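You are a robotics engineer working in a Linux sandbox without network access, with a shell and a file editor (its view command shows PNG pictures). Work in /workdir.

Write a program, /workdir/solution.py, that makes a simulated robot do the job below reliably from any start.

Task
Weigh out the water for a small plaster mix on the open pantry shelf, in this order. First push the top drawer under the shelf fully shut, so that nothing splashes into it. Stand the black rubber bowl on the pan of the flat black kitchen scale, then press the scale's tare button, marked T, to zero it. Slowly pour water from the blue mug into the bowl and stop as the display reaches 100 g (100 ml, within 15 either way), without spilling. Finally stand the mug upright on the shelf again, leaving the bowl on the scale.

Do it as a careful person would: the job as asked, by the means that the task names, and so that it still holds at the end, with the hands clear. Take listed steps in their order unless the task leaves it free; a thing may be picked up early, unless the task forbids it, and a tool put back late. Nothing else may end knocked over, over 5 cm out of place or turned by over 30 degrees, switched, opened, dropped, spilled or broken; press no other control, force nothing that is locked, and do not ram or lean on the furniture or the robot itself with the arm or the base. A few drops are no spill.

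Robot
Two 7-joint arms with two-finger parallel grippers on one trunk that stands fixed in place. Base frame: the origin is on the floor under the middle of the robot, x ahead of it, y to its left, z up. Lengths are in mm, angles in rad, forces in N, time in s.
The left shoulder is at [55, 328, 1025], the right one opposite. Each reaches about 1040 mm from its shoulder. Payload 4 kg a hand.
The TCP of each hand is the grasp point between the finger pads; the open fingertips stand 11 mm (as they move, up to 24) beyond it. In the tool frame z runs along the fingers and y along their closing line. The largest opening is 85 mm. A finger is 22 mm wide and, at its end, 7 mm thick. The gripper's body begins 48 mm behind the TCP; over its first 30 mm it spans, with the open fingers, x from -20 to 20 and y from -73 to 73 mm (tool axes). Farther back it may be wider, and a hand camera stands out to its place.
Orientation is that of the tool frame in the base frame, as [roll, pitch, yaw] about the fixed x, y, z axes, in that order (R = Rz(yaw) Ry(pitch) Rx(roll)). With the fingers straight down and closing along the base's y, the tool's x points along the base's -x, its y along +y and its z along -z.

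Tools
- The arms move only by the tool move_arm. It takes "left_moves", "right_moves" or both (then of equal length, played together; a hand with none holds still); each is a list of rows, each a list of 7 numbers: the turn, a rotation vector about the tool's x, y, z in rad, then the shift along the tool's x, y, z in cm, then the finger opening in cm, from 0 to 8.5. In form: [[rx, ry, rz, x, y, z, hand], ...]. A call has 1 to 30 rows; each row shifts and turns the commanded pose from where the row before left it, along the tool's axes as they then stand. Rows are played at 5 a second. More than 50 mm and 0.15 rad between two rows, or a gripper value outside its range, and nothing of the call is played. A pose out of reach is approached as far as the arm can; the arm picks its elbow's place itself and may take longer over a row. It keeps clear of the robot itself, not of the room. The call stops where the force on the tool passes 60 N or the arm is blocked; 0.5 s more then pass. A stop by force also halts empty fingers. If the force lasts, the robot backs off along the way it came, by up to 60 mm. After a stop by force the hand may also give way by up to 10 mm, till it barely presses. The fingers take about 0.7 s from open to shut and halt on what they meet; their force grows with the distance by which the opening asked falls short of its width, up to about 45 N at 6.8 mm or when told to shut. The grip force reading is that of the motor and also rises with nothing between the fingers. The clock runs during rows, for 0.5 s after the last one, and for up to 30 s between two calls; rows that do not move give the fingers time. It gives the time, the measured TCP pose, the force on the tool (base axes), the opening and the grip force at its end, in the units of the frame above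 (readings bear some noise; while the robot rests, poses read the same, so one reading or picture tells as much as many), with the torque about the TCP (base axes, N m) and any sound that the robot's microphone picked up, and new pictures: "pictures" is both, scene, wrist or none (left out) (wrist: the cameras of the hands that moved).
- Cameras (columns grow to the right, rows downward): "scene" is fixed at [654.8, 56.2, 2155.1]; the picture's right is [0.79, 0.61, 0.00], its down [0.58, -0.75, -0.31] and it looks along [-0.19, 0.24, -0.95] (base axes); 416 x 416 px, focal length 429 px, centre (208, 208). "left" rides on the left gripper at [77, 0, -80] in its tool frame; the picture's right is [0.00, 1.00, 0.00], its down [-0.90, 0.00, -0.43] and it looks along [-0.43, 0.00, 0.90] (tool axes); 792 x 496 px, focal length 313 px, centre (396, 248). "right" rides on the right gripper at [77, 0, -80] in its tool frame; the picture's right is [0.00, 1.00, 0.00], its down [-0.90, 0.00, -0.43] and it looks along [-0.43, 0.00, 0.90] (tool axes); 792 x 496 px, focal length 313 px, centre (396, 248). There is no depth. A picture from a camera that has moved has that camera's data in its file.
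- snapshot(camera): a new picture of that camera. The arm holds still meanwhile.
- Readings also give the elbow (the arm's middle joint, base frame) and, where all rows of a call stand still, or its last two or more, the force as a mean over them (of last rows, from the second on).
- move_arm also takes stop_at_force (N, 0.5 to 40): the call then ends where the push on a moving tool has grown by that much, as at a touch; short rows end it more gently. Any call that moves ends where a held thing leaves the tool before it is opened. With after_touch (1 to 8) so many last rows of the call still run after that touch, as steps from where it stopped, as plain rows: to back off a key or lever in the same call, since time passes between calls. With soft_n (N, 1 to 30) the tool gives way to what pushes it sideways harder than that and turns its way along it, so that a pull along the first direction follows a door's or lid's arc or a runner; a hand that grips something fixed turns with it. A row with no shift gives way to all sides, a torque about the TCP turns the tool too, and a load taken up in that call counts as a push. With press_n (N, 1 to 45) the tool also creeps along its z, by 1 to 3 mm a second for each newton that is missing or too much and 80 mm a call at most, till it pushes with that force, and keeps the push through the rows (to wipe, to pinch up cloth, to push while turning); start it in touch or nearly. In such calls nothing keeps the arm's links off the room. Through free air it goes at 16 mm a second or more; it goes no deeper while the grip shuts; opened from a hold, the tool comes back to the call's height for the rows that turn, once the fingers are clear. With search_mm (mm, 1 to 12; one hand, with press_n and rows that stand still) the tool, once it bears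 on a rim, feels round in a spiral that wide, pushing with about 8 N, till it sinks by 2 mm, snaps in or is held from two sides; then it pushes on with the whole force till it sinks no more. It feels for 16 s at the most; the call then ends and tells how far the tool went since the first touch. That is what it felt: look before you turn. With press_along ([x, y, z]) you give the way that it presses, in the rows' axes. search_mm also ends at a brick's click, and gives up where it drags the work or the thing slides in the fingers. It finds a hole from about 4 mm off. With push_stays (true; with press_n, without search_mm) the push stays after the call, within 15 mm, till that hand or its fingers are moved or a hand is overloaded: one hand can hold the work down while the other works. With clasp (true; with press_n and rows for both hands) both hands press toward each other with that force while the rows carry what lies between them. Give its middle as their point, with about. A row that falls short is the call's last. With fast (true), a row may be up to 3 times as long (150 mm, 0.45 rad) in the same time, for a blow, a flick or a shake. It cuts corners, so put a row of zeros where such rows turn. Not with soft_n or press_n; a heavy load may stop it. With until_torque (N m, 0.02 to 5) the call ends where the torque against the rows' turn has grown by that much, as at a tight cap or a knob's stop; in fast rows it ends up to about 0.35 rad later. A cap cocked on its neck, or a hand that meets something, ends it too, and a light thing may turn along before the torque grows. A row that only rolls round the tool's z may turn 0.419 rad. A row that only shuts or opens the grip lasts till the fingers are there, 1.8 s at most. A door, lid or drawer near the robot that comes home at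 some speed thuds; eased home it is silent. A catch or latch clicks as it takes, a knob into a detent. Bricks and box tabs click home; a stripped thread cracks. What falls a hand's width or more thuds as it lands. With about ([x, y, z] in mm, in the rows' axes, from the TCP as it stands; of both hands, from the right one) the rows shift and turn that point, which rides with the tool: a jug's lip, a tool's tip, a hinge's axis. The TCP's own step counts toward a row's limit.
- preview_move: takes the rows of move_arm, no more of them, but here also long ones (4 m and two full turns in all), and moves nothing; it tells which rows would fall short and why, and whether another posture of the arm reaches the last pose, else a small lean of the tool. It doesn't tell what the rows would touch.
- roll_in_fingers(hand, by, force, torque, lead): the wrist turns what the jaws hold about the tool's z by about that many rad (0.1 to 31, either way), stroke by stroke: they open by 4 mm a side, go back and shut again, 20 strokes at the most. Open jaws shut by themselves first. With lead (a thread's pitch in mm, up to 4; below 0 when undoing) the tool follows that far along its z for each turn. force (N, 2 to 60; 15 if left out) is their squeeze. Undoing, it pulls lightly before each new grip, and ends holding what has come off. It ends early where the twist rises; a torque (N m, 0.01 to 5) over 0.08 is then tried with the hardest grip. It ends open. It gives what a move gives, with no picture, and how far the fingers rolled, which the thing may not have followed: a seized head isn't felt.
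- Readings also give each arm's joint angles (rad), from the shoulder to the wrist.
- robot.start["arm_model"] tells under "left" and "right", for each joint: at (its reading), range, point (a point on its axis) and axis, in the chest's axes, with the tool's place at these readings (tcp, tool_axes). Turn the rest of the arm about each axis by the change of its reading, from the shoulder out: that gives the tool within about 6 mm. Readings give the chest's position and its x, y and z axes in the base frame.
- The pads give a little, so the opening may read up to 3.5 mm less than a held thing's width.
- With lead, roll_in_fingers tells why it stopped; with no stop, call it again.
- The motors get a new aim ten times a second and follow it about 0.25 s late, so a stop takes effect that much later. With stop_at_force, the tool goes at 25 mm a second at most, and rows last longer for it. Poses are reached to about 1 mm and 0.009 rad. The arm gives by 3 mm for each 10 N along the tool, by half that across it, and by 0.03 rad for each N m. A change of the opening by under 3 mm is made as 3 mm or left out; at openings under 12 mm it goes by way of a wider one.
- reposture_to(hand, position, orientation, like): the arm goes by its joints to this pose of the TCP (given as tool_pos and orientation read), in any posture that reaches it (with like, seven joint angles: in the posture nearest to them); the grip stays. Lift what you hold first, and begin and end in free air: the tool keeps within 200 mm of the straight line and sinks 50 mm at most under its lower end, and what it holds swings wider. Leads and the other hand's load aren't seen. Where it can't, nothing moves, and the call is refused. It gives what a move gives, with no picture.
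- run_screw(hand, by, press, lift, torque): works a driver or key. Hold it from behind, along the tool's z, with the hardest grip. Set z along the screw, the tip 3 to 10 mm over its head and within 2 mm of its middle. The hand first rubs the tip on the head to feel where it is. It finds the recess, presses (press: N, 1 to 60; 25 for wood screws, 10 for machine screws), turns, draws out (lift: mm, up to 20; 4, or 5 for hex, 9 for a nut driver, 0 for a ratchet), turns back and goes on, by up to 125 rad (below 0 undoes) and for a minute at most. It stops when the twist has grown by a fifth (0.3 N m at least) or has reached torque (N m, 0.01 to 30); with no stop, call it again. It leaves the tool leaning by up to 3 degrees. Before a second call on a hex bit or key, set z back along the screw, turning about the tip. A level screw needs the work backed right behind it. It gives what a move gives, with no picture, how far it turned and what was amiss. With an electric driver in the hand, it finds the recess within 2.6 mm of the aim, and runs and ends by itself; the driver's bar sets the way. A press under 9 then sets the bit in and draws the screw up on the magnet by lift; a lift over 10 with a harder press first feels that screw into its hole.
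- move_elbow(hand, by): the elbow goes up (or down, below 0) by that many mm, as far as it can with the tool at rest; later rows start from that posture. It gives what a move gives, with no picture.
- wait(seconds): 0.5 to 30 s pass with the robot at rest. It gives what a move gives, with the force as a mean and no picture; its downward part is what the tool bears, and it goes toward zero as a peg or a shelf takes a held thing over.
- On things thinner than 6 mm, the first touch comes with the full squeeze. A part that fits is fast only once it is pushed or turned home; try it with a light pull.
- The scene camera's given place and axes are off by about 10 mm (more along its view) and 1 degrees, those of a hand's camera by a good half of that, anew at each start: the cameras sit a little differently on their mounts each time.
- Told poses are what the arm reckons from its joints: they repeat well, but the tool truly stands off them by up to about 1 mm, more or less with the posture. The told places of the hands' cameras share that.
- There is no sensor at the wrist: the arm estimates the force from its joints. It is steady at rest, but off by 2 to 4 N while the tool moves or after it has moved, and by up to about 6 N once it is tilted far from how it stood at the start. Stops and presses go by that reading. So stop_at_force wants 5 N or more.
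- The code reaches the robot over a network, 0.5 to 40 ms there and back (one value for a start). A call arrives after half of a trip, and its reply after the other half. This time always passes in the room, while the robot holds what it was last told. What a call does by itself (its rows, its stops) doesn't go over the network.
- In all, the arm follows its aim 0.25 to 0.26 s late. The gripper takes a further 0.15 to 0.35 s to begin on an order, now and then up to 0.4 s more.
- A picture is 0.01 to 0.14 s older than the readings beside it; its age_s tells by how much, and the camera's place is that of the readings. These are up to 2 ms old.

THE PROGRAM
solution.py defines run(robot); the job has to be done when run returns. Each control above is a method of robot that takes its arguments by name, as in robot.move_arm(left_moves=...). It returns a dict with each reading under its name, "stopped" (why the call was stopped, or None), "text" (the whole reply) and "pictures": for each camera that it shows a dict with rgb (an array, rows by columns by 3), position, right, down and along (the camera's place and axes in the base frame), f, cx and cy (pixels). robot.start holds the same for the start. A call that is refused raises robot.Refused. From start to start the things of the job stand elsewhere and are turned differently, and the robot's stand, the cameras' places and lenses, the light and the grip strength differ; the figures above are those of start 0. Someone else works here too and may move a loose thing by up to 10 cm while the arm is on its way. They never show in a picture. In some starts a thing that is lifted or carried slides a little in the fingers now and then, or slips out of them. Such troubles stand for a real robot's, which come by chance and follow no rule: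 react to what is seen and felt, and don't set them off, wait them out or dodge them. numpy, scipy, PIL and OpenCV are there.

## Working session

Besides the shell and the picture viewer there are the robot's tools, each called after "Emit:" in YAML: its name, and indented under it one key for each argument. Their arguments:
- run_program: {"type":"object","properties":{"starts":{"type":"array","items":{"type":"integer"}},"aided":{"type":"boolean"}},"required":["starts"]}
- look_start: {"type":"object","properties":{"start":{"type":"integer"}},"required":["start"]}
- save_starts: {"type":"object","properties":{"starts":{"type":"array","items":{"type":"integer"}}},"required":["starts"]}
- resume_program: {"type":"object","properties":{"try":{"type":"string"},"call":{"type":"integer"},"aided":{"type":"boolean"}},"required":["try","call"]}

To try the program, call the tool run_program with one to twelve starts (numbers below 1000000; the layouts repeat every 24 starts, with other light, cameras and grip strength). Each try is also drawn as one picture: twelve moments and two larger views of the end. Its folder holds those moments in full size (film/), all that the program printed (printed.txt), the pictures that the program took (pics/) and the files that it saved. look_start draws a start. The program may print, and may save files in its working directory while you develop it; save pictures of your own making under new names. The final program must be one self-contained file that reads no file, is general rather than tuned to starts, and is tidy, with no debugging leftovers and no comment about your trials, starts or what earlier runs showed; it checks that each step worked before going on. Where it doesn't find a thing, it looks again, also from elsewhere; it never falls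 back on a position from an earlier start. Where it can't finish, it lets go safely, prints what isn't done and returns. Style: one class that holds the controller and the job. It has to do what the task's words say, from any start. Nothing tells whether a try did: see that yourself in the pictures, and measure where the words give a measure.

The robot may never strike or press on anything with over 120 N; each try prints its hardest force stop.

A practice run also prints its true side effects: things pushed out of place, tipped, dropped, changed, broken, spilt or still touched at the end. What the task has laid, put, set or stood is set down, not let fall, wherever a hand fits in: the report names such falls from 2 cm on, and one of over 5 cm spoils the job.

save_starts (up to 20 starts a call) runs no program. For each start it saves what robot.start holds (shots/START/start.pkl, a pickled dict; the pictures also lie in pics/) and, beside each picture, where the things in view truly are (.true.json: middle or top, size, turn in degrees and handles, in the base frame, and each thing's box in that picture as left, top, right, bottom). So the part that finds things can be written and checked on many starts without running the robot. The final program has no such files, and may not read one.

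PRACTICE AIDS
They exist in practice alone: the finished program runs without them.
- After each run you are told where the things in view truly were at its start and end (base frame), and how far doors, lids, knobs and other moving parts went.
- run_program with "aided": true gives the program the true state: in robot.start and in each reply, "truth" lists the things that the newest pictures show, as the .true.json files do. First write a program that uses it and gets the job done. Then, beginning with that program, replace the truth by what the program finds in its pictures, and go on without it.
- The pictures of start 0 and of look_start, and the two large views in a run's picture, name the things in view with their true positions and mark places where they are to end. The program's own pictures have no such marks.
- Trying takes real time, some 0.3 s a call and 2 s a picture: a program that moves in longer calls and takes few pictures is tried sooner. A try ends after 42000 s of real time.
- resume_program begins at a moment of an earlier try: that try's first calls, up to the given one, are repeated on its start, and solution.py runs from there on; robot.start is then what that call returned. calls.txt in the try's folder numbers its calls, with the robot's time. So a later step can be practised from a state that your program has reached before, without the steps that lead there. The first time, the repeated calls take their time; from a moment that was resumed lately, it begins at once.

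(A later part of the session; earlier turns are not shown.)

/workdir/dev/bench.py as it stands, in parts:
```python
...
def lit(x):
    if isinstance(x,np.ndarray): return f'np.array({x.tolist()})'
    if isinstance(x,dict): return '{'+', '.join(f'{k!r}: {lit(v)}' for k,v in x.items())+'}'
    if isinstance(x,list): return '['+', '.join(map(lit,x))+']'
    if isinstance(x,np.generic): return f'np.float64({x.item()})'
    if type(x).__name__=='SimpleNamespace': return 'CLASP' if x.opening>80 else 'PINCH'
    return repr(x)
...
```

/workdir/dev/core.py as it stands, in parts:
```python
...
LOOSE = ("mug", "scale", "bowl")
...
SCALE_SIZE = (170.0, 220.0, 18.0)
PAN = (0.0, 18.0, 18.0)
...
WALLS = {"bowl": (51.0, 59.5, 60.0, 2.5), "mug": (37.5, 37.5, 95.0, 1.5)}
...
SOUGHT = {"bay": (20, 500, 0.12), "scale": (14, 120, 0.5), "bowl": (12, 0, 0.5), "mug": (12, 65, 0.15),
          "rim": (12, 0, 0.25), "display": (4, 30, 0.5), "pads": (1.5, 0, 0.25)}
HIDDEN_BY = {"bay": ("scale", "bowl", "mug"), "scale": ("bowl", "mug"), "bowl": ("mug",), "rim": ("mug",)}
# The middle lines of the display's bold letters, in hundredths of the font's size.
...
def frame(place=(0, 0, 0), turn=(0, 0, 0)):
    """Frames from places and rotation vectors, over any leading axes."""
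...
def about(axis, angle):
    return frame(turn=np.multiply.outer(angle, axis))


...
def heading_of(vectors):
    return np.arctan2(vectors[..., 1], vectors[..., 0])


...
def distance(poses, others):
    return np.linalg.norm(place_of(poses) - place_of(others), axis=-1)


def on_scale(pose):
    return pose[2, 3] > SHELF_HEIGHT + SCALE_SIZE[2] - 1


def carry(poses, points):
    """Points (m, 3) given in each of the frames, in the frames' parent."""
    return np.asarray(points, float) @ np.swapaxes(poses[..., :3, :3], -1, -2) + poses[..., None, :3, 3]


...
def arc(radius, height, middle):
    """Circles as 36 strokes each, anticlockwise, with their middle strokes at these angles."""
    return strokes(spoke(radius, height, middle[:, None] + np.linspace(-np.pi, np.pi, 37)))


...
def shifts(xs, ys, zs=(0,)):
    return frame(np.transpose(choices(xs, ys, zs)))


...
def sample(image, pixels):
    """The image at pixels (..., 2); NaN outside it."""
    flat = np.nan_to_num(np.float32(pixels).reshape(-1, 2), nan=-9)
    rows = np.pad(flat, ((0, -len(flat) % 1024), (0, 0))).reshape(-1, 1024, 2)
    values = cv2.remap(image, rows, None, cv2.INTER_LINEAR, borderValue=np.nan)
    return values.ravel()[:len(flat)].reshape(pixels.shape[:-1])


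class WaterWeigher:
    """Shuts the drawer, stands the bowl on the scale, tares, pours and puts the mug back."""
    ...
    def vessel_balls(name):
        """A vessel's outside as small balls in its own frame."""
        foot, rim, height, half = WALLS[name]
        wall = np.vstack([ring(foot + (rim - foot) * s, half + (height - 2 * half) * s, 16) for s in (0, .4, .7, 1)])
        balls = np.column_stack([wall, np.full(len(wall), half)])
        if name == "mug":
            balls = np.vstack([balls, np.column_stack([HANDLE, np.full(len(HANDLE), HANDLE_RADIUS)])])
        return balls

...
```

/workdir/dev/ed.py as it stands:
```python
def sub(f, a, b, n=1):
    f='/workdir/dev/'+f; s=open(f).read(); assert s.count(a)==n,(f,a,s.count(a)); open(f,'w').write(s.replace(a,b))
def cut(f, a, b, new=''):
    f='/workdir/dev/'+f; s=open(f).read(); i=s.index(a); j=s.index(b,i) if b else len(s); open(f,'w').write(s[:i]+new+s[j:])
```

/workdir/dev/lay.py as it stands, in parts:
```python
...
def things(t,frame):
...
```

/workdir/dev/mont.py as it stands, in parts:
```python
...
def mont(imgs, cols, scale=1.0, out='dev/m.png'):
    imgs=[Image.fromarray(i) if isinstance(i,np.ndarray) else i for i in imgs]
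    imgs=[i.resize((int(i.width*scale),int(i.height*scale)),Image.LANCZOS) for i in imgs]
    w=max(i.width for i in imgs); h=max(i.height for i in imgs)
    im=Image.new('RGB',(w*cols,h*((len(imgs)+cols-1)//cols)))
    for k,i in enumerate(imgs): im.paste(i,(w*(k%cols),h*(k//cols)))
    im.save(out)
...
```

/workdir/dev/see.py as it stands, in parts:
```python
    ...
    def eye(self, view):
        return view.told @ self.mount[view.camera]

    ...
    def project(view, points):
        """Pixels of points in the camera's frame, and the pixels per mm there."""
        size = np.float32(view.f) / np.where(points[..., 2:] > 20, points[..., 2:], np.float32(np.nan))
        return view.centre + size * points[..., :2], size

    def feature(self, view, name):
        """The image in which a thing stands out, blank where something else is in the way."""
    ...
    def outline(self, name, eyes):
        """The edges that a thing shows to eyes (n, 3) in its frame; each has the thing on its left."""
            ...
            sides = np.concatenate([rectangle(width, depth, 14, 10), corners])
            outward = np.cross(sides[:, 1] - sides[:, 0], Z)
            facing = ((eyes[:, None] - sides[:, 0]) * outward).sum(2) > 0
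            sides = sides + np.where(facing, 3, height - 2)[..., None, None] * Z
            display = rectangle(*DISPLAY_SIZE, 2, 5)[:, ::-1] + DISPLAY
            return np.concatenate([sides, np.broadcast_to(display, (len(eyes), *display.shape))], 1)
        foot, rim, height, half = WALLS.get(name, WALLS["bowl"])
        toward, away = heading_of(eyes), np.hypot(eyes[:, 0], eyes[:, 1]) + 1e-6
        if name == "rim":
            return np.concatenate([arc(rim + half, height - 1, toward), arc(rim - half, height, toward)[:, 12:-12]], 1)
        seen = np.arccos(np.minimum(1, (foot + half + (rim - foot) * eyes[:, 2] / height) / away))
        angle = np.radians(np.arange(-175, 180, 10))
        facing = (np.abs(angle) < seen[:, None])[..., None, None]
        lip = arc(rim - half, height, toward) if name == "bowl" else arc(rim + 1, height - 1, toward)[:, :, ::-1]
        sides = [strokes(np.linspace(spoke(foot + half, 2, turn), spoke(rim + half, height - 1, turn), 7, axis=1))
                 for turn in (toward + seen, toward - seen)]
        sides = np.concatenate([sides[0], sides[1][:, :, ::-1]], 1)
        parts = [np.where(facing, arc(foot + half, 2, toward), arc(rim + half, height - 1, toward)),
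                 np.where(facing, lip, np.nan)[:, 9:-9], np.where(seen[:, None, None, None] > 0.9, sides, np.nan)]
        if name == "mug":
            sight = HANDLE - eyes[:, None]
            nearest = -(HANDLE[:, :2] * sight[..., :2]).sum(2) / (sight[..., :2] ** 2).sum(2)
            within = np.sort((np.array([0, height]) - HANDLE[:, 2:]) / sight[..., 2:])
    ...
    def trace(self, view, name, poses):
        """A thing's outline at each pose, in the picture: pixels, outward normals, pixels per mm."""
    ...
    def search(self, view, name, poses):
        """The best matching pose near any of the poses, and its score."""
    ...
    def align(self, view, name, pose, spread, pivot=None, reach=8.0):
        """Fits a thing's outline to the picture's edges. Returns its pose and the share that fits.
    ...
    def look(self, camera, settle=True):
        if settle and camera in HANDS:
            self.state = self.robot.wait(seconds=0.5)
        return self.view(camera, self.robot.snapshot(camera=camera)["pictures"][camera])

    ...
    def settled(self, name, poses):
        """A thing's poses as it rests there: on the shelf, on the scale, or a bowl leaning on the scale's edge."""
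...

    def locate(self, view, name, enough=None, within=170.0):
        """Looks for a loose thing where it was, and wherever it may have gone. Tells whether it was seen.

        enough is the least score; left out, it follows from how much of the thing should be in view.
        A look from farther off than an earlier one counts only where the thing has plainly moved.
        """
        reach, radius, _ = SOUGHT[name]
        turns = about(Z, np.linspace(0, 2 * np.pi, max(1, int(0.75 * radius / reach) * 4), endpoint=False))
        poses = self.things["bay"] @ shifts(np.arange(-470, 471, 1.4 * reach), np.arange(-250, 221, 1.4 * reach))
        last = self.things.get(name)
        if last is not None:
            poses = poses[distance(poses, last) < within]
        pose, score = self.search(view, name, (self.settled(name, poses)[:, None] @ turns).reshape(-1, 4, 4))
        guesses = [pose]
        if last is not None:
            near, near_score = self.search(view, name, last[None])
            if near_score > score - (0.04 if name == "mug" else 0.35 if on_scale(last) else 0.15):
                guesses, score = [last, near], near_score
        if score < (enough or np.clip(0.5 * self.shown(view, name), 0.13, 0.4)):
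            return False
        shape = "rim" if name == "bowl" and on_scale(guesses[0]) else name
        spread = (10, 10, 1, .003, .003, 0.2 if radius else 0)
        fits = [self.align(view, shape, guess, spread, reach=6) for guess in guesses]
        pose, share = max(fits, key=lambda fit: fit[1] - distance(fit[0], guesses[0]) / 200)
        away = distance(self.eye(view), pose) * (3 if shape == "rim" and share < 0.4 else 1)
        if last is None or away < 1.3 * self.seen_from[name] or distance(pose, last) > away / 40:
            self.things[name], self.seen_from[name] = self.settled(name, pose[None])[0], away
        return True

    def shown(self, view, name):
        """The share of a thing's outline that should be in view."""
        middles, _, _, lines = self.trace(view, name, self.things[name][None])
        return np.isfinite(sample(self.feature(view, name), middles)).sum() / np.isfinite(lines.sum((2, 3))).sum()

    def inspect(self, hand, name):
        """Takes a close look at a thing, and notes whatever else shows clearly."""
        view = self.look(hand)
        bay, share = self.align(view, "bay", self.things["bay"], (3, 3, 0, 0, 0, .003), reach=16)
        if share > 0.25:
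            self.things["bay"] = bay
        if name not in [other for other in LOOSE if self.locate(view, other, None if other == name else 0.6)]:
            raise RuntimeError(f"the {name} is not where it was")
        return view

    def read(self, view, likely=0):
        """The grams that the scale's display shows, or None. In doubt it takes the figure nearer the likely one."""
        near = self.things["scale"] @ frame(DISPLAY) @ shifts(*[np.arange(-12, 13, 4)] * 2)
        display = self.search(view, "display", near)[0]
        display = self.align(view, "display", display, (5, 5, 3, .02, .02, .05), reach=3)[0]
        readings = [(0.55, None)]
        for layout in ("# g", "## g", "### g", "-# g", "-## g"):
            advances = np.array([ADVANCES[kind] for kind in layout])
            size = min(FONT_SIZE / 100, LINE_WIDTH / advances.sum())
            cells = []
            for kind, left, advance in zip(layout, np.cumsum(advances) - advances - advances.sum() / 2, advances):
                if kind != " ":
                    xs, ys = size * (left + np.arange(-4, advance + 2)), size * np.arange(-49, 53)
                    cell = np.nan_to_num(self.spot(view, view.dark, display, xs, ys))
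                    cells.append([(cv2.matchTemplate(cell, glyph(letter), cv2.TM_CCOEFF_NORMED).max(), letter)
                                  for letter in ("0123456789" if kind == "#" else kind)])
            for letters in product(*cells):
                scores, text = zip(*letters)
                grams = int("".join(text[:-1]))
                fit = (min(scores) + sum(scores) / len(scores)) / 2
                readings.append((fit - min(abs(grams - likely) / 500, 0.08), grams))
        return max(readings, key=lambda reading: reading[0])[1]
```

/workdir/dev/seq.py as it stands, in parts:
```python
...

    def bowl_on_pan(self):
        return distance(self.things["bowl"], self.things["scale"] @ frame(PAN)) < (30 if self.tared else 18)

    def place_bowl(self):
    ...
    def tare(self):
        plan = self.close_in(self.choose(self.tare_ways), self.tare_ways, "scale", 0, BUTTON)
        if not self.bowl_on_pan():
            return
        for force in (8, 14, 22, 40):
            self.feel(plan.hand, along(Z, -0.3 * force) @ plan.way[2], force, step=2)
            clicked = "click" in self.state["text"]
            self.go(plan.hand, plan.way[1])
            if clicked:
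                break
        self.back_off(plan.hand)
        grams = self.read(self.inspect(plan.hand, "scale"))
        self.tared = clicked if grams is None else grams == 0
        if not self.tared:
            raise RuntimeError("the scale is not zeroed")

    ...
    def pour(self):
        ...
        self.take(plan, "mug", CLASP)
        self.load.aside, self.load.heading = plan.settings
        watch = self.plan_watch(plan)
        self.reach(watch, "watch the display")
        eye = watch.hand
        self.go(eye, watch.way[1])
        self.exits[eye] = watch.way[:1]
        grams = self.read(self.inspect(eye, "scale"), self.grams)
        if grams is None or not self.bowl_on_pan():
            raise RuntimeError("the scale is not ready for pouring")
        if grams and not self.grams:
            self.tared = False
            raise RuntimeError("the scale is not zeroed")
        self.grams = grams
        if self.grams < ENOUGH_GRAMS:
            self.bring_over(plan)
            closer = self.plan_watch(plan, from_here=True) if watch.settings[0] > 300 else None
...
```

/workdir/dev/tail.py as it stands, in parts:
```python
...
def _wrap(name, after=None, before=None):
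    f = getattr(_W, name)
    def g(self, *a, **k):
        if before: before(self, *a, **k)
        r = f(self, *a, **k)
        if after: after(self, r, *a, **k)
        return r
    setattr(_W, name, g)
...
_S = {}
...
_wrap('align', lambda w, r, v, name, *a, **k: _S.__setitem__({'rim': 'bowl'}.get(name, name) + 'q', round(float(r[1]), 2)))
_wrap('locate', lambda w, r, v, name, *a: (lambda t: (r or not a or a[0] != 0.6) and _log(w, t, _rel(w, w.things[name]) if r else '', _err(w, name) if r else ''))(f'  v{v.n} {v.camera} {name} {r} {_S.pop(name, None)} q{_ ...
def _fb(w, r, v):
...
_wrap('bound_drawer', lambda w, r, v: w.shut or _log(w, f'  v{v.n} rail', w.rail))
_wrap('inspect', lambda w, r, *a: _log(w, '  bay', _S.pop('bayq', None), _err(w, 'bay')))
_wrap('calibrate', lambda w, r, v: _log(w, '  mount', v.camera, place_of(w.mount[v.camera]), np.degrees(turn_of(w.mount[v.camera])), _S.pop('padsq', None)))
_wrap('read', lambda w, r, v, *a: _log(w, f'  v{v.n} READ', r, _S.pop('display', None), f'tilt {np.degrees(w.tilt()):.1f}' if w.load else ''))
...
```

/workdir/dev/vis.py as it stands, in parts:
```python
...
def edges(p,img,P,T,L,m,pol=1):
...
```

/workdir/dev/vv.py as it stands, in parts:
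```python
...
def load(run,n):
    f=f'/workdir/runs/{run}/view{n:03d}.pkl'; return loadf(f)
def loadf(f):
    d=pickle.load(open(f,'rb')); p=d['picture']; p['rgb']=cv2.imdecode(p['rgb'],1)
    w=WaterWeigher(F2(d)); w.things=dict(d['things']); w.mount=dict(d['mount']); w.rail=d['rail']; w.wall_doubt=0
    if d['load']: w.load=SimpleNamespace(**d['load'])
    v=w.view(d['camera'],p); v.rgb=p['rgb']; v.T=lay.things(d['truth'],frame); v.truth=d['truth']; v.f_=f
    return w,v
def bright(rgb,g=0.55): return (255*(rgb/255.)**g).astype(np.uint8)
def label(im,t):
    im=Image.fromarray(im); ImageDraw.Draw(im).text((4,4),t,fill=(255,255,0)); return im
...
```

```bash
cd /workdir; cat > dev/t3.py <<'EOF'
import sys; sys.argv=sys.argv[:3]
exec(open('/workdir/dev/vv.py').read())
fs=sorted(glob.glob('/workdir/runs/02[34]_*/view*.pkl'))[int(sys.argv[1])::2]; out=[]; rng=np.random.default_rng(0)
for f in fs:
    d=pickle.load(open(f,'rb'))
    if 'bowl' not in d['things'] or not on_scale(d['things']['bowl']): continue
    if d['load'] and (d['camera']==d['load']['hand'] or len(d['load']['trail'])>1): continue
    w,v=loadf(f); T=v.T['bowl']; keep=w.things['bowl']
    w.things['bowl']=T
    if w.shown(v,'bowl')<0.4: continue
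    for off in (0,25,45):
        a=rng.uniform(0,7); last=w.settled('bowl',(frame((off*np.cos(a),off*np.sin(a),0))@(T if off else keep))[None])[0]
        name='bowl'; reach=12
        poses = w.things["bay"] @ shifts(np.arange(-470, 471, 1.4 * reach), np.arange(-250, 221, 1.4 * reach)); poses=poses[distance(poses,last)<170]
        pose,score=w.search(v,name,w.settled(name,poses)); near,ns=w.search(v,name,last[None])
        fits=[w.align(v,'rim' if on_scale(g) else 'bowl',g,(10,10,1,.003,.003,0),reach=6) for g in (last,near,pose)]
        out.append(dict(run=f.split('/')[-2],n=int(f[-7:-4]),cam=v.camera,off=off,score=score,ns=ns,away=float(distance(w.eye(v),T)),q=[x[1] for x in fits],e=[float(distance(x[0],T)) for x in fits],d=[float(distance(x[0],last)) for x in fits],e0=float(distance(last,T)),on=[bool(on_scale(g)) for g in (last,near,pose)]))
pickle.dump(out,open(f'/tmp/t3_{sys.argv[1]}.pkl','wb'))
EOF
(timeout 570 python3 dev/t3.py 0 & timeout 570 python3 dev/t3.py 1; wait); cat > dev/t4.py <<'EOF'
import pickle, numpy as np
o=pickle.load(open('/tmp/t3_0.pkl','rb'))+pickle.load(open('/tmp/t3_1.pkl','rb'))
def old(r):
    idx=[0,1] if r['ns']>r['score']-.35 else [2]
    return max(idx,key=lambda i:r['q'][i]-r['d'][i]/200)
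def new(k,m=0):
    def f(r):
        idx=[0,1,2] if r['ns']>r['score']-.35 else [2]
        return max(idx,key=lambda i:r['q'][i]-r['d'][i]/k+m*(r['score'] if i==2 else r['ns']))
    return f
for nm,f in [('old',old),('200',new(200)),('400',new(400)),('200+.5',new(200,.5)),('200+1',new(200,1)),('400+1',new(400,1))]:
    s=nm+': '
    for cam in (0,1):
        for off in (0,25,45):
            rs=[r for r in o if (r['cam']=='scene')==cam and r['off']==off and r['score']>.3]
            s+=f" {'hs'[cam]}{off}: {sum(r['e'][f(r)]>(8,15)[cam] for r in rs)}/{len(rs)}"
    print(s)
f=new(200,.5)
for r in o:
    if r['cam']!='scene' and r['score']>.3 and r['e'][f(r)]>8: print(r['run'],r['n'],r['off'],round(r['away']),np.round([r['score'],r['ns']],2),np.round(r['q'],2),np.round(r['e']),r['on'])
EOF
python3 dev/t4.py | cut -c1-170 | head -50
```

```text
old:  h0: 6/177 h25: 83/177 h45: 106/177 s0: 13/79 s25: 50/79 s45: 74/79
200:  h0: 5/177 h25: 52/177 h45: 75/177 s0: 14/79 s25: 47/79 s45: 65/79
400:  h0: 5/177 h25: 50/177 h45: 75/177 s0: 16/79 s25: 44/79 s45: 62/79
200+.5:  h0: 5/177 h25: 49/177 h45: 75/177 s0: 15/79 s25: 47/79 s45: 61/79
200+1:  h0: 6/177 h25: 50/177 h45: 75/177 s0: 21/79 s25: 48/79 s45: 60/79
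400+1:  h0: 9/177 h25: 51/177 h45: 75/177 s0: 26/79 s25: 49/79 s45: 58/79
023_start25 65 25 563 [0.52 0.1 ] [0.1  0.52 0.25] [ 28.   2. 117.] [True, True, True]
023_start25 65 45 563 [ 0.52 -0.1 ] [0.17 0.15 0.25] [ 35.  35. 117.] [True, True, True]
023_start28 69 25 490 [0.54 0.53] [0.27 0.23 0.35] [21. 38. 43.] [True, True, True]
023_start28 69 45 490 [ 0.54 -0.  ] [0.12 0.21 0.35] [44. 15. 43.] [True, True, True]
023_start28 75 25 492 [0.53 0.1 ] [0.17 0.5  0.27] [22.  3. 46.] [True, True, True]
023_start28 75 45 492 [ 0.53 -0.03] [0.27 0.12 0.27] [62. 40. 46.] [True, True, True]
023_start29 12 25 266 [0.72 0.68] [0.4  0.4  0.31] [25. 17.  7.] [True, True, True]
023_start29 14 45 262 [0.79 0.48] [0.29 0.35 0.35] [43. 38. 13.] [True, True, True]
023_start29 60 25 500 [0.58 0.12] [0.17 0.52 0.29] [21.  3. 42.] [True, True, True]
023_start29 60 45 500 [0.58 0.06] [0.15 0.15 0.29] [46. 32. 42.] [True, True, True]
023_start33 14 25 256 [0.59 0.62] [0.29 0.29 0.23] [22. 22. 16.] [True, True, True]
023_start33 14 45 256 [0.59 0.11] [0.25 0.33 0.23] [47. 38. 16.] [True, True, True]
023_start33 20 45 414 [0.56 0.03] [0.17 0.5  0.31] [ 24.   8. 119.] [True, True, True]
023_start33 70 45 568 [0.55 0.09] [0.17 0.12 0.31] [ 49.  49. 110.] [True, True, True]
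023_start34 63 25 574 [0.58 0.16] [0.15 0.31 0.27] [31. 47. 94.] [True, True, True]
023_start34 63 45 574 [0.58 0.23] [0.23 0.21 0.27] [46. 43. 94.] [True, True, True]
023_start36 23 0 371 [0.54 0.62] [0.71 0.71 0.25] [ 8.  8. 97.] [True, True, True]
023_start36 23 25 371 [0.54 0.62] [0.69 0.71 0.25] [ 9.  8. 97.] [True, True, True]
023_start36 23 45 371 [0.54 0.46] [0.25 0.23 0.25] [38. 60. 97.] [True, True, True]
023_start39 14 45 271 [0.72 0.12] [0.15 0.1  0.27] [37. 19. 22.] [True, True, True]
023_start39 16 25 270 [0.73 0.73] [0.33 0.27 0.29] [24. 24. 22.] [True, True, True]
023_start39 16 45 270 [0.73 0.13] [0.06 0.1  0.29] [37. 17. 22.] [True, True, True]
023_start39 62 25 648 [0.62 0.25] [0.19 0.44 0.21] [24.  4. 99.] [True, True, True]
023_start39 62 45 648 [0.62 0.3 ] [0.17 0.21 0.21] [39. 38. 99.] [True, True, True]
023_start40 16 45 258 [0.73 0.09] [0.08 0.15 0.27] [52. 16. 23.] [True, True, True]
023_start41 14 45 256 [ 0.62 -0.01] [0.12 0.23 0.23] [48. 30.  9.] [True, True, True]
023_start41 16 45 273 [0.72 0.16] [0.15 0.19 0.31] [44. 31. 15.] [True, True, True]
023_start44 71 0 554 [0.62 0.47] [0.5  0.48 0.31] [11. 11. 45.] [True, True, True]
023_start44 71 25 554 [0.62 0.53] [0.25 0.31 0.31] [17. 44. 45.] [True, True, True]
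023_start44 71 45 554 [0.62 0.24] [0.19 0.31 0.31] [39. 41. 45.] [True, True, True]
023_start44 79 25 529 [0.61 0.12] [0.25 0.73 0.42] [32.  2. 48.] [True, True, True]
023_start44 79 45 529 [0.61 0.16] [0.21 0.25 0.42] [41. 33. 48.] [True, True, True]
024_start48 12 25 257 [0.82 0.77] [0.35 0.33 0.33] [22.  7.  7.] [True, True, True]
024_start48 62 45 522 [0.63 0.02] [0.1  0.23 0.48] [50. 23. 53.] [True, True, True]
024_start50 62 25 551 [0.66 0.27] [0.17 0.56 0.19] [23.  6. 48.] [True, True, True]
024_start50 62 45 551 [0.66 0.18] [0.17 0.25 0.19] [35. 35. 48.] [True, True, True]
024_start50 64 25 508 [0.59 0.52] [0.25 0.29 0.38] [28. 45. 48.] [True, True, True]
024_start50 64 45 508 [ 0.59 -0.04] [0.17 0.17 0.38] [48. 25. 48.] [True, True, True]
024_start56 70 45 498 [0.61 0.03] [0.17 0.1  0.38] [49. 38. 48.] [True, True, True]
024_start59 14 45 255 [0.78 0.4 ] [0.12 0.31 0.27] [44. 30. 22.] [True, True, True]
024_start59 16 25 238 [0.55 0.5 ] [0.29 0.29 0.27] [25. 17. 13.] [True, True, True]
024_start59 16 45 238 [0.55 0.43] [0.23 0.19 0.27] [44. 45. 13.] [True, True, True]
024_start59 66 0 490 [0.56 0.41] [0.38 0.4  0.33] [ 9.  9. 43.] [True, True, True]
024_start59 66 25 490 [0.56 0.23] [0.29 0.29 0.33] [12.  9. 43.] [True, True, True]
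```

```bash
cd /workdir; cat > dev/cr.py <<'EOF'
import sys; A=sys.argv[1:]; sys.argv=sys.argv[:1]
exec(open('/workdir/dev/vv.py').read())
ims=[]
for a in A:
    run,ns=a.split(':')
    for n in ns.split(','):
        w,v=load(run,int(n)); c,s=w.project(v,carry(np.linalg.inv(w.eye(v)),carry(v.T['bowl'],[(0,0,35)]))); r=float(s[0,0])*130; c=c[0]
        M=np.float32([[r/150,0,c[0]-r],[0,r/150,c[1]-r]])
        im=cv2.warpAffine(bright(v.rgb,.5),M,(300,300),flags=cv2.WARP_INVERSE_MAP|cv2.INTER_CUBIC)
        ims.append(label(im,f'{run}:{n} {v.camera}'))
mont(ims,4,1,'/workdir/dev/m.png')
EOF
python3 dev/cr.py 024_start56:15,16,17,20,68,69 023_start39:14,16,62 023_start25:65 023_start33:14,20 024_start59:16,66 023_start36:23 024_start48:12
```

```text
(no output)
```

View /workdir/dev/m.png

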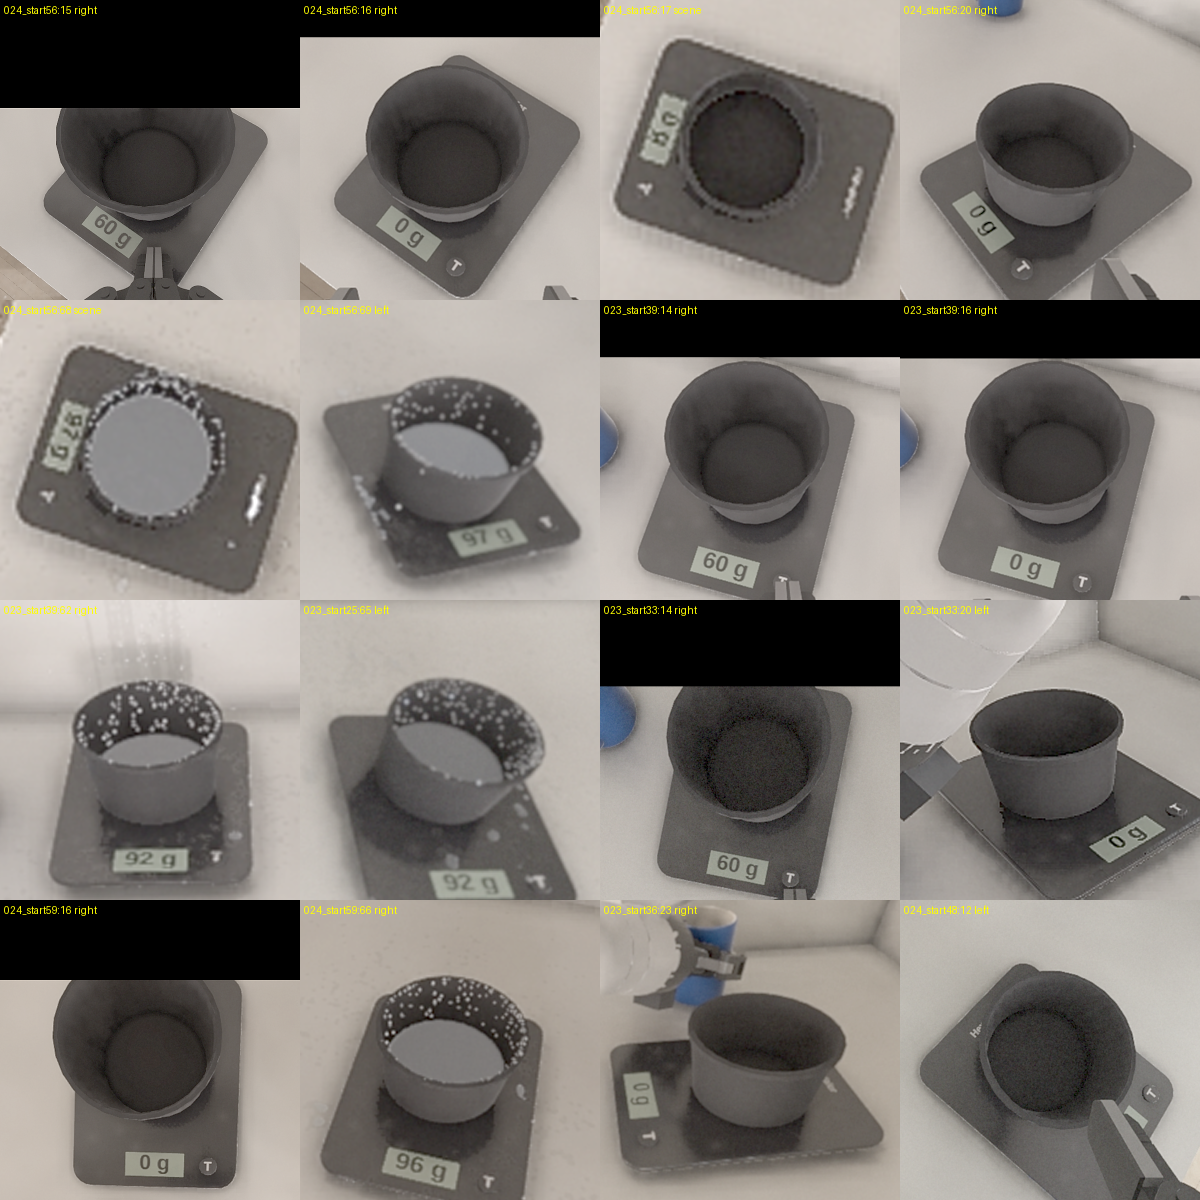

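```bash
cd /workdir; cat > dev/t5.py <<'EOF'
import sys; A=sys.argv[1:]; sys.argv=sys.argv[:1]
exec(open('/workdir/dev/vv.py').read())
fs=sorted(glob.glob('/workdir/runs/02[34]_*/view*.pkl'))[int(A[0])::2]; out=[]
def lines_for(kind,eyes):
    foot,rim,height,half=WALLS['bowl']; toward=heading_of(eyes)
    if kind=='rim': return WaterWeigher.outline(None,'rim',eyes)
    if kind=='bowl': return WaterWeigher.outline(None,'bowl',eyes)
    b=WaterWeigher.outline(None,'bowl',eyes); r=WaterWeigher.outline(None,'rim',eyes)
    return np.concatenate([r,b[:,9:27],b[:,54:]],1)
k=0
for f in fs:
    d=pickle.load(open(f,'rb'))
    if 'bowl' not in d['things'] or 'scale' not in d['things']: continue
    if d['load'] and (d['camera']==d['load']['hand'] or len(d['load']['trail'])>1): continue
    w,v=loadf(f); T=v.T['bowl']; pos=bool(on_scale(T))
    w.things['bowl']=T if pos else w.things['scale']@frame(PAN)
    if w.shown(v,'bowl')<0.5: continue
    k+=1
    if not pos and k%3: continue
    poses=w.things['scale']@shifts(np.arange(-84,85,3),np.arange(-108,109,3),[18]); image=w.feature(v,'rim'); res={}
    for kind in ('rim','both'):
        w.outline=lambda n,e: lines_for(kind,e)
        m,n,size,lines=w.trace(v,kind,poses); cnt=np.isfinite(lines.sum((2,3))).sum(1)
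        for reach in (1.5,2.5):
            o=n*np.maximum(size*reach,1.2); t=o[...,::-1]*(1,-1)
            signed=sample(image,m-o)-sample(image,m+o); al=np.abs(sample(image,m+t)-sample(image,m-t))
            for nm,x in (('abs',np.abs(signed)-al),('sgn',np.maximum(signed,-.5*signed)-al)):
                for th in (.05,.12):
                    s=np.nansum(np.clip(x/th,-.5,1),1)/cnt; i=s.argmax(); far=distance(poses,T)>15
                    res[kind,reach,nm,th]=(float(s[i]),float(distance(poses[i],T)),float(s[far].max()))
    out.append(dict(run=f.split('/')[-2],n=int(f[-7:-4]),cam=v.camera,pos=pos,away=float(distance(w.eye(v),T)),wet=any(True for _ in [0] if int(f[-7:-4])>40),res=res))
pickle.dump(out,open(f'/tmp/t5_{A[0]}.pkl','wb'))
EOF
(timeout 570 python3 dev/t5.py 0 & timeout 570 python3 dev/t5.py 1; wait); cat > dev/t6.py <<'EOF'
import pickle, numpy as np
o=pickle.load(open('/tmp/t5_0.pkl','rb'))+pickle.load(open('/tmp/t5_1.pkl','rb'))
for key in o[0]['res']:
    s=f'{str(key):28}'
    for cam in (0,1):
        for wet in (0,1):
            rs=np.array([r['res'][key] for r in o if r['pos'] and (r['cam']=='scene')==cam and r['wet']==wet])
            s+=f" | {'hs'[cam]}{'dw'[wet]} bad {(rs[:,1]>15).sum():2}/{len(rs)} lo {np.percentile(rs[:,0],3):.2f} gap {np.percentile(rs[:,0]-rs[:,2],5):.2f}"
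        s+=f" neg {max(r['res'][key][0] for r in o if not r['pos'] and (r['cam']=='scene')==cam):.2f}"
    print(s)
EOF
python3 dev/t6.py
```

```text
('rim', 1.5, 'abs', 0.05)    | hd bad  1/133 lo 0.51 gap 0.07 | hw bad  0/43 lo 0.60 gap 0.08 neg 0.55 | sd bad  7/53 lo 0.80 gap 0.00 | sw bad  7/28 lo 0.75 gap 0.00 neg 0.72
('rim', 1.5, 'abs', 0.12)    | hd bad  1/133 lo 0.48 gap 0.13 | hw bad  0/43 lo 0.56 gap 0.14 neg 0.40 | sd bad  8/53 lo 0.70 gap 0.00 | sw bad  4/28 lo 0.67 gap 0.00 neg 0.60
('rim', 1.5, 'sgn', 0.05)    | hd bad  2/133 lo 0.49 gap 0.05 | hw bad  2/43 lo 0.53 gap 0.00 neg 0.52 | sd bad  9/53 lo 0.72 gap 0.00 | sw bad 16/28 lo 0.60 gap 0.00 neg 0.67
('rim', 1.5, 'sgn', 0.12)    | hd bad  1/133 lo 0.47 gap 0.11 | hw bad  0/43 lo 0.49 gap 0.06 neg 0.38 | sd bad 10/53 lo 0.63 gap 0.00 | sw bad 16/28 lo 0.49 gap 0.00 neg 0.57
('rim', 2.5, 'abs', 0.05)    | hd bad  6/133 lo 0.54 gap 0.00 | hw bad  1/43 lo 0.61 gap 0.09 neg 0.59 | sd bad  7/53 lo 0.80 gap 0.00 | sw bad  7/28 lo 0.75 gap 0.00 neg 0.72
('rim', 2.5, 'abs', 0.12)    | hd bad  2/133 lo 0.53 gap 0.08 | hw bad  1/43 lo 0.55 gap 0.16 neg 0.49 | sd bad  8/53 lo 0.70 gap 0.00 | sw bad  4/28 lo 0.67 gap 0.00 neg 0.60
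('rim', 2.5, 'sgn', 0.05)    | hd bad  5/133 lo 0.53 gap 0.01 | hw bad  1/43 lo 0.57 gap 0.04 neg 0.56 | sd bad  9/53 lo 0.72 gap 0.00 | sw bad 16/28 lo 0.60 gap 0.00 neg 0.67
('rim', 2.5, 'sgn', 0.12)    | hd bad  2/133 lo 0.53 gap 0.09 | hw bad  0/43 lo 0.52 gap 0.04 neg 0.46 | sd bad 10/53 lo 0.63 gap 0.00 | sw bad 16/28 lo 0.49 gap 0.00 neg 0.57
('both', 1.5, 'abs', 0.05)   | hd bad  1/133 lo 0.55 gap 0.07 | hw bad  0/43 lo 0.58 gap 0.09 neg 0.61 | sd bad 15/53 lo 0.80 gap 0.00 | sw bad  7/28 lo 0.76 gap 0.00 neg 0.76
('both', 1.5, 'abs', 0.12)   | hd bad  0/133 lo 0.54 gap 0.13 | hw bad  0/43 lo 0.55 gap 0.13 neg 0.43 | sd bad 13/53 lo 0.70 gap 0.00 | sw bad  1/28 lo 0.66 gap 0.01 neg 0.66
('both', 1.5, 'sgn', 0.05)   | hd bad  1/133 lo 0.54 gap 0.06 | hw bad  0/43 lo 0.51 gap 0.04 neg 0.59 | sd bad 19/53 lo 0.73 gap 0.00 | sw bad 18/28 lo 0.61 gap 0.00 neg 0.71
('both', 1.5, 'sgn', 0.12)   | hd bad  0/133 lo 0.53 gap 0.10 | hw bad  0/43 lo 0.48 gap 0.09 neg 0.41 | sd bad 18/53 lo 0.65 gap 0.00 | sw bad 18/28 lo 0.52 gap 0.00 neg 0.64
('both', 2.5, 'abs', 0.05)   | hd bad  1/133 lo 0.54 gap 0.03 | hw bad  1/43 lo 0.59 gap 0.08 neg 0.66 | sd bad 15/53 lo 0.80 gap 0.00 | sw bad  7/28 lo 0.76 gap 0.00 neg 0.76
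('both', 2.5, 'abs', 0.12)   | hd bad  0/133 lo 0.51 gap 0.10 | hw bad  1/43 lo 0.53 gap 0.11 neg 0.53 | sd bad 13/53 lo 0.70 gap 0.00 | sw bad  1/28 lo 0.66 gap 0.01 neg 0.66
('both', 2.5, 'sgn', 0.05)   | hd bad  1/133 lo 0.52 gap 0.04 | hw bad  2/43 lo 0.55 gap 0.00 neg 0.64 | sd bad 19/53 lo 0.73 gap 0.00 | sw bad 18/28 lo 0.61 gap 0.00 neg 0.71
('both', 2.5, 'sgn', 0.12)   | hd bad  0/133 lo 0.51 gap 0.10 | hw bad  1/43 lo 0.50 gap 0.06 neg 0.52 | sd bad 18/53 lo 0.65 gap 0.00 | sw bad 18/28 lo 0.52 gap 0.00 neg 0.64
```

```bash
cd /workdir; cat > /tmp/e3.py <<'EOF'
exec(open('/workdir/dev/ed.py').read())
cut('see.py','    def locate(','    def shown(','''    def seek(self, view, name, within):
        """The pose at which a loose thing shows best, within some way of where it was, and its score."""
        reach, radius, _ = SOUGHT[name]
        turns = about(Z, np.linspace(0, 2 * np.pi, max(1, int(0.75 * radius / reach) * 4), endpoint=False))
        poses = self.things["bay"] @ shifts(np.arange(-470, 471, 1.4 * reach), np.arange(-250, 221, 1.4 * reach))
        last = self.things.get(name)
        if last is not None:
            poses = poses[distance(poses, last) < within]
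        pose, score = self.search(view, name, (self.settled(name, poses)[:, None] @ turns).reshape(-1, 4, 4))
        guesses = [pose]
        if last is not None:
            near, near_score = self.search(view, name, last[None])
            if near_score > score - (0.04 if name == "mug" else 0.15):
                guesses, score = [last, near], near_score
        if score < LEAST_SCORE:
            return pose, score
        spread = (10, 10, 1, .003, .003, 0.2 if radius else 0)
        fits = [self.align(view, name, guess, spread, reach=6) for guess in guesses]
        return max(fits, key=lambda fit: fit[1] - distance(fit[0], guesses[0]) / 200)[0], score

    def seek_on_scale(self, view, rival, rival_score, within):
        """Black on black, the bowl shows only by faint edges. The better of that and a pose found otherwise."""
        poses = self.things["scale"] @ shifts(np.arange(-84, 85, 3), np.arange(-108, 109, 3), [SCALE_SIZE[2]])
        last = self.things.get("bowl", rival)
        poses = np.concatenate([[rival], poses[distance(poses, last) < within]])
        image = self.feature(view, "bowl")
        middles, normals, size, lines = self.trace(view, "edges", poses)
        out = normals * np.maximum(size * 1.5, 1.2)
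        across, lengthwise = (np.abs(sample(image, middles + step) - sample(image, middles - step))
                              for step in (out, out[..., ::-1] * (1, -1)))
        scores = np.nansum(np.clip((across - lengthwise) / 0.12, -0.5, 1), 1) / np.isfinite(lines.sum((2, 3))).sum(1)
        doubt = 0.2 if view.camera == "scene" else 0.05
        best = np.argmax(scores - doubt * np.clip(distance(poses, last) / 10 - 0.5, 0, 1))
        return poses[best], scores[best] if best or on_scale(rival) else rival_score

    def locate(self, view, name, enough=None, within=170.0):
        """Looks for a loose thing where it was, and wherever it may have gone. Tells whether it was seen.

        enough is the least score; left out, it follows from how much of the thing should be in view.
        A look from farther off than an earlier one counts only where the thing has plainly moved.
        """
        pose, score = self.seek(view, name, within)
        if name == "bowl" and "scale" in self.things:
            pose, score = self.seek_on_scale(view, pose, score, within)
        if score < (enough or np.clip(0.5 * self.shown(view, name), LEAST_SCORE, 0.4)):
            return False
        away = distance(self.eye(view), pose)
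        if name not in self.things or away < 1.3 * self.seen_from[name] or distance(pose, self.things[name]) > away / 40:
            self.things[name], self.seen_from[name] = self.settled(name, pose[None])[0], away
        return True

''')
cut('see.py','    def inspect(','    def read(','''    def inspect(self, hand, name):
        """Takes a close look at a thing, and notes whatever else shows clearly."""
        view = self.look(hand)
        if name not in [other for other in LOOSE if self.locate(view, other, None if other == name else 0.5)]:
            raise RuntimeError(f"the {name} is not where it was")
        return view

''')
sub('see.py','''        if name == "rim":
            return np.concatenate([arc(rim + half, height - 1, toward), arc(rim - half, height, toward)[:, 12:-12]], 1)
''','')
sub('see.py','''        lip = arc(rim - half, height, toward) if name == "bowl" else arc(rim + 1, height - 1, toward)[:, :, ::-1]
''','''        lip = arc(rim + 1, height - 1, toward)[:, :, ::-1] if name == "mug" else arc(rim - half, height, toward)
''')
sub('see.py','''        if name == "mug":
            sight =''','''        if name == "edges":
            parts.append(np.where(facing, arc(rim + half, height - 1, toward), np.nan))
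        if name == "mug":
            sight =''')
sub('core.py','''          "rim": (12, 0, 0.25), "display"''','''          "display"''')
sub('core.py',''', "rim": ("mug",)}''','''}
LEAST_SCORE = 0.13''')
sub('seq.py','''    def bowl_on_pan(self):
        return distance(self.things["bowl"], self.things["scale"] @ frame(PAN)) < (30 if self.tared else 18)
''','''    def bowl_on_pan(self, slack=0.0):
        """Whether the bowl stands near the pan's middle; with water in it, it is moved less readily."""
        return distance(self.things["bowl"], self.things["scale"] @ frame(PAN)) < (30 if self.grams else 16) + slack
''')
sub('seq.py','''        if not self.bowl_on_pan():
            return
        for force''','''        if not self.bowl_on_pan(slack=5):
            return
        for force''')
sub('seq.py','grams is None or not self.bowl_on_pan():','grams is None or not self.bowl_on_pan(slack=5):')
cut('tail.py',"_wrap('inspect'","_wrap('calibrate'","_wrap('seek_on_scale', lambda w, r, *a: _S.__setitem__('bowl', _S.get('bowl', ()) + ('E', round(float(r[1]), 2))))\n")
sub('tail.py','a[0] != 0.6','a[0] != 0.5')
EOF
python3 /tmp/e3.py; cat > dev/t7.py <<'EOF'
import sys; A=sys.argv[1:]; sys.argv=sys.argv[:1]
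exec(open('/workdir/dev/vv.py').read())
fs=sorted(glob.glob('/workdir/runs/02[34]_*/view*.pkl'))[int(A[0])::2]; out=[]; rng=np.random.default_rng(0); k=0
for f in fs:
    d=pickle.load(open(f,'rb'))
    if 'bowl' not in d['things'] or 'scale' not in d['things']: continue
    if d['load'] and (d['camera']==d['load']['hand']): continue
    k+=1
    if d['load'] and len(d['load']['trail'])>1 and k%4: continue
    w,v=loadf(f); T=v.T['bowl']; keep=w.things['bowl']; w.things['bowl']=T; sh=w.shown(v,'bowl')
    for off in (0,rng.uniform(20,100)):
        if off and sh<0.5: continue
        within=40 if d['load'] and len(d['load']['trail'])>1 else np.inf if v.camera=='scene' else 170
        if within==40: off=off/4
        a=rng.uniform(0,7); w.things['bowl']=last=w.settled('bowl',(frame((off*np.cos(a),off*np.sin(a),0))@(T if off else keep))[None])[0]
        p,s=w.seek(v,'bowl',within); p2,s2=w.seek_on_scale(v,p,s,within)
        out.append(dict(run=f.split('/')[-2],n=int(f[-7:-4]),cam=v.camera,pos=bool(on_scale(T)),off=off,sh=sh,within=within,away=float(distance(w.eye(v),T)),s=s,s2=s2,e=float(distance(p,T)),e2=float(distance(p2,T))))
pickle.dump(out,open(f'/tmp/t7_{A[0]}.pkl','wb'))
EOF
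cat > dev/t8.py <<'EOF'
import pickle, numpy as np
o=pickle.load(open('/tmp/t7_0.pkl','rb'))+pickle.load(open('/tmp/t7_1.pkl','rb'))
for cam in (0,1):
  for pos in (0,1):
    for off in (0,1):
      for pour in (0,1):
        rs=[r for r in o if (r['cam']=='scene')==cam and r['pos']==pos and (r['off']>0)==off and (r['within']==40)==pour]
        if not rs: continue
        th=.4 if cam else .3 if pour else .5
        acc=[r for r in rs if r['s2']>th]; e=[r['e2'] for r in acc]
        print('scene' if cam else 'hand','on' if pos else 'off','moved' if off else 'still','pour' if pour else '',len(rs),'visible',sum(r['sh']>.7 for r in rs),'missed',sum(r['sh']>.7 and r['s2']<=th for r in rs),'err',np.percentile(e,[50,90,100]).round(1),[(r['run'],r['n'],round(r['off']),round(r['s2'],2),round(r['e2'])) for r in acc if r['e2']>(28 if cam else 12)][:6])
EOF
(timeout 570 python3 dev/t7.py 0 & timeout 570 python3 dev/t7.py 1; wait); python3 dev/t8.py | sed 's/np.float64//g; s/np.float32//g'
```

```text
hand off still  54 visible 54 missed 0 err [3.  4.4 7. ] []
hand off moved  54 visible 54 missed 0 err [3.  4.4 7. ] []
hand on still  235 visible 152 missed 0 err [3.3 5.1 8.7] []
hand on still pour 96 visible 73 missed 0 err [ 2.7  6.  39.3] [('024_start56', 37, 0, (0.32), 39), ('024_start67', 31, 0, (0.32), 39)]
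hand on moved  176 visible 152 missed 0 err [3.  5.2 8.7] []
hand on moved pour 93 visible 73 missed 0 err [ 2.7  6.  10.1] []
scene off still  32 visible 32 missed 0 err [ 7.3 16.6 16.9] []
scene off moved  32 visible 32 missed 0 err [ 7.3 16.5 16.8] []
scene on still  81 visible 81 missed 0 err [ 5.6 11.5 23.4] []
scene on moved  81 visible 81 missed 0 err [ 9.  23.2 36.7] [('023_start34', 17, 30, (0.67), 32), ('024_start51', 17, 53, (0.92), 37), ('023_start41', 17, 88, (0.86), 36), ('024_start61', 17, 32, (0.51), 36), ('024_start66', 13, 32, (0.8), 30), ('024_start69', 17, 32, (0.56), 35)]
```

```bash
cd /workdir; grep -B2 SETBACK runs/024_start{55,59,67,50}/log.txt | cut -c1-170; grep -n -i -B3 -A2 "refus\|no way" runs/024_start55/calls.txt | cut -c1-420 | head -30
```

```text
runs/024_start55/log.txt-[   67| 61.3]   grip right 0.0 25.5
runs/024_start55/log.txt-[   79| 68.0]   feel right 12 True [  -0.9 -250.3  -76.8] to go 35.0 F [-7.6, 4.3, -0.2] ['heard: click']
runs/024_start55/log.txt:[   87| 75.0] SETBACK in ['withdraw', 'g']
--
runs/024_start59/log.txt-[  103| 84.8]   feel right 30 True [ -60.6 -252.9  -76. ] to go 37.7 F [-3.2, -3.2, 2.7] []
runs/024_start59/log.txt-[  107| 86.5]   feel right 40 True [ -60.8 -252.9  -76.5] to go 37.7 F [-4.5, -3.2, 2.3] []
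runs/024_start59/log.txt:[  117| 93.7] SETBACK in ['withdraw', 'g']
--
runs/024_start67/log.txt-[   77| 70.3]   grip right 0.0 34.0
runs/024_start67/log.txt-[   91| 77.2]   feel right 12 True [ -59.8 -254.9  -75.1] to go 39.7 F [-1.6, 0.6, -3.7] ['heard: click']
runs/024_start67/log.txt:[  100| 84.2] SETBACK in ['withdraw', 'g']
--
runs/024_start50/log.txt-[ 3787|325.2]   v61 left bowl False (0.58, 0.4) qNone  
runs/024_start50/log.txt-[ 3787|325.2]   v62 right bowl False (0.66, 0.39) qNone  
runs/024_start50/log.txt:[ 3787|325.2] SETBACK in ['withdraw', 'g']
```

```bash
cd /workdir; for s in 48 50 51 55 56 59 61 62 66 67 69 71; do echo -n "$s: "; grep READ runs/024_start$s/log.txt | sed -E 's/.*READ ([-0-9A-Za-z]+) .*\) *(tilt )?([0-9.]*)/\1@\3/' | awk -F@ '$1!="0"{printf "%s ",$0}'; echo -n " | slides: "; grep gauge runs/024_start$s/log.txt | sed -E 's/.*gauge [0-9.]+ \[ *([-0-9.]+) +([-0-9.]+) +([-0-9.]+) *\].*/\1 \2 \3/' | awk '{d=sqrt($1*$1+$2*$2+$3*$3); if(d>3.5) printf "%.1f ",d}'; echo -n " | tilt err: "; grep gauge runs/024_start$s/log.txt | sed -E 's/.*\]\), ([0-9.]+), np.float64\(([0-9.]+)\)\)/\1 \2/' | awk '{d=$1-$2; if(d*d>m*m)m=d} END{print m}'; done
```

```text
48: 7@49.9 27@52.7 42@55.3 57@58.0 72@60.6 88@63.2 100@64.6 95@50.6  | slides: 4.0  | tilt err: -1.2
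50: 15@49.9 34@52.7 47@55.3 62@58.0 79@60.6 95@62.8 104@63.8 100@49.8  | slides:  | tilt err: 0.7
51: 12@49.9 29@52.7 44@55.3 61@58.0 78@60.6 90@62.9 100@64.2 97@50.2  | slides:  | tilt err: -0.5
55: 6@46.8 17@49.9 35@52.7 49@55.3 67@58.0 82@60.6 101@62.6 95@48.6  | slides: 5.8  | tilt err: 0.9
56: 2@46.8 17@49.9 31@52.7 49@55.3 61@58.0 77@60.6 91@63.0 102@64.2 97@50.2  | slides:  | tilt err: -0.5
59: 14@49.9 31@52.7 47@55.3 62@58.0 81@60.6 91@62.7 100@63.8 96@49.8  | slides: 3.6 5.4  | tilt err: -0.9
61: 12@49.9 29@52.7 44@55.3 59@58.0 76@60.6 90@63.1 102@64.4 98@50.4  | slides: 4.5  | tilt err: 1.9
62: 12@49.9 30@52.7 39@55.3 49@58.0 60@60.6 74@63.2 92@65.9 105@66.9 100@52.9  | slides: 3.7  | tilt err: 3.9
66: 23@49.9 32@52.7 45@55.3 60@58.0 76@60.6 90@63.1 101@64.4 98@50.4  | slides:  | tilt err: 0.7
67: 14@49.9 32@52.7 47@55.3 63@58.0 78@60.6 92@62.9 102@64.0 97@50.0  | slides:  | tilt err: 0.5
69: 14@49.9 32@52.7 46@55.3 61@58.0 77@60.6 91@63.0 101@64.2 97@50.2  | slides:  | tilt err: 0.6
71: 7@49.9 27@52.7 43@55.3 57@58.0 75@60.6 89@63.2 100@64.6 97@50.6  | slides:  | tilt err: -0.9
```

```bash
cd /workdir; for s in 48 50 51 55 56 59 61 62 66 67 69 71; do echo -n "$s: "; sed -n '/== shut_drawer/,/== survey/p' runs/024_start$s/log.txt | grep feel | sed -E 's/.*feel [a-z]+ ([0-9]+) (True|False) .* to go ([0-9.]+) F .*\] \[(.*)\]/\1N:\3\4/' | tr '\n' ' '; echo; done; head -30 runs/024_start59/calls.txt | cut -c1-200; ls runs/024_start59 | grep -v view
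```

```text
48: 12N:37.8 12N:37.8 20N:37.8 20N:37.7 30N:37.8 40N:37.8 
50: 12N:42.4 12N:42.4 20N:42.4 20N:42.5 30N:42.6 40N:42.6 
51: 12N:44.6 12N:44.6 20N:44.6 20N:44.6 30N:44.6 40N:44.6 
55: 12N:35.0'heard: click' 
56: 12N:36.9'heard: click' 
59: 12N:37.6 12N:37.6 20N:37.6 20N:37.7 30N:37.7 40N:37.7 
61: 12N:40.7'heard: click' 
62: 12N:45.2'heard: click' 
66: 12N:31.7 12N:31.8 20N:31.5 20N:31.5 30N:31.6 40N:31.6 
67: 12N:39.7'heard: click' 
69: 12N:35.6 12N:35.6 20N:35.6 20N:35.6 30N:35.5 40N:35.4 
71: 12N:44.6'heard: click' 
1 2.1 s move_arm
2 3.5 s move_arm
3 4.2 s move_arm
4 4.9 s move_arm
5 7.6 s reposture_to
6 10.4 s reposture_to
7 12.9 s reposture_to
8 15.5 s reposture_to
9 18.1 s reposture_to
10 20.6 s reposture_to
11 23.5 s reposture_to
12 26.4 s reposture_to
13 28.5 s reposture_to
14 30.6 s reposture_to
15 33.1 s reposture_to
16 35.7 s reposture_to
17 38.4 s reposture_to
18 39.1 s move_arm
19 40.2 s wait
20 40.2 s snapshot
21 41.8 s reposture_to
22 44.2 s reposture_to
23 47.1 s reposture_to
24 49.1 s reposture_to
25 51.0 s reposture_to
26 51.7 s move_arm
27 52.8 s wait
28 52.8 s snapshot
29 55.5 s reposture_to
30 57.9 s reposture_to
calls.txt
film
film.png
log.txt
pics
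printed.txt
solution.py
```

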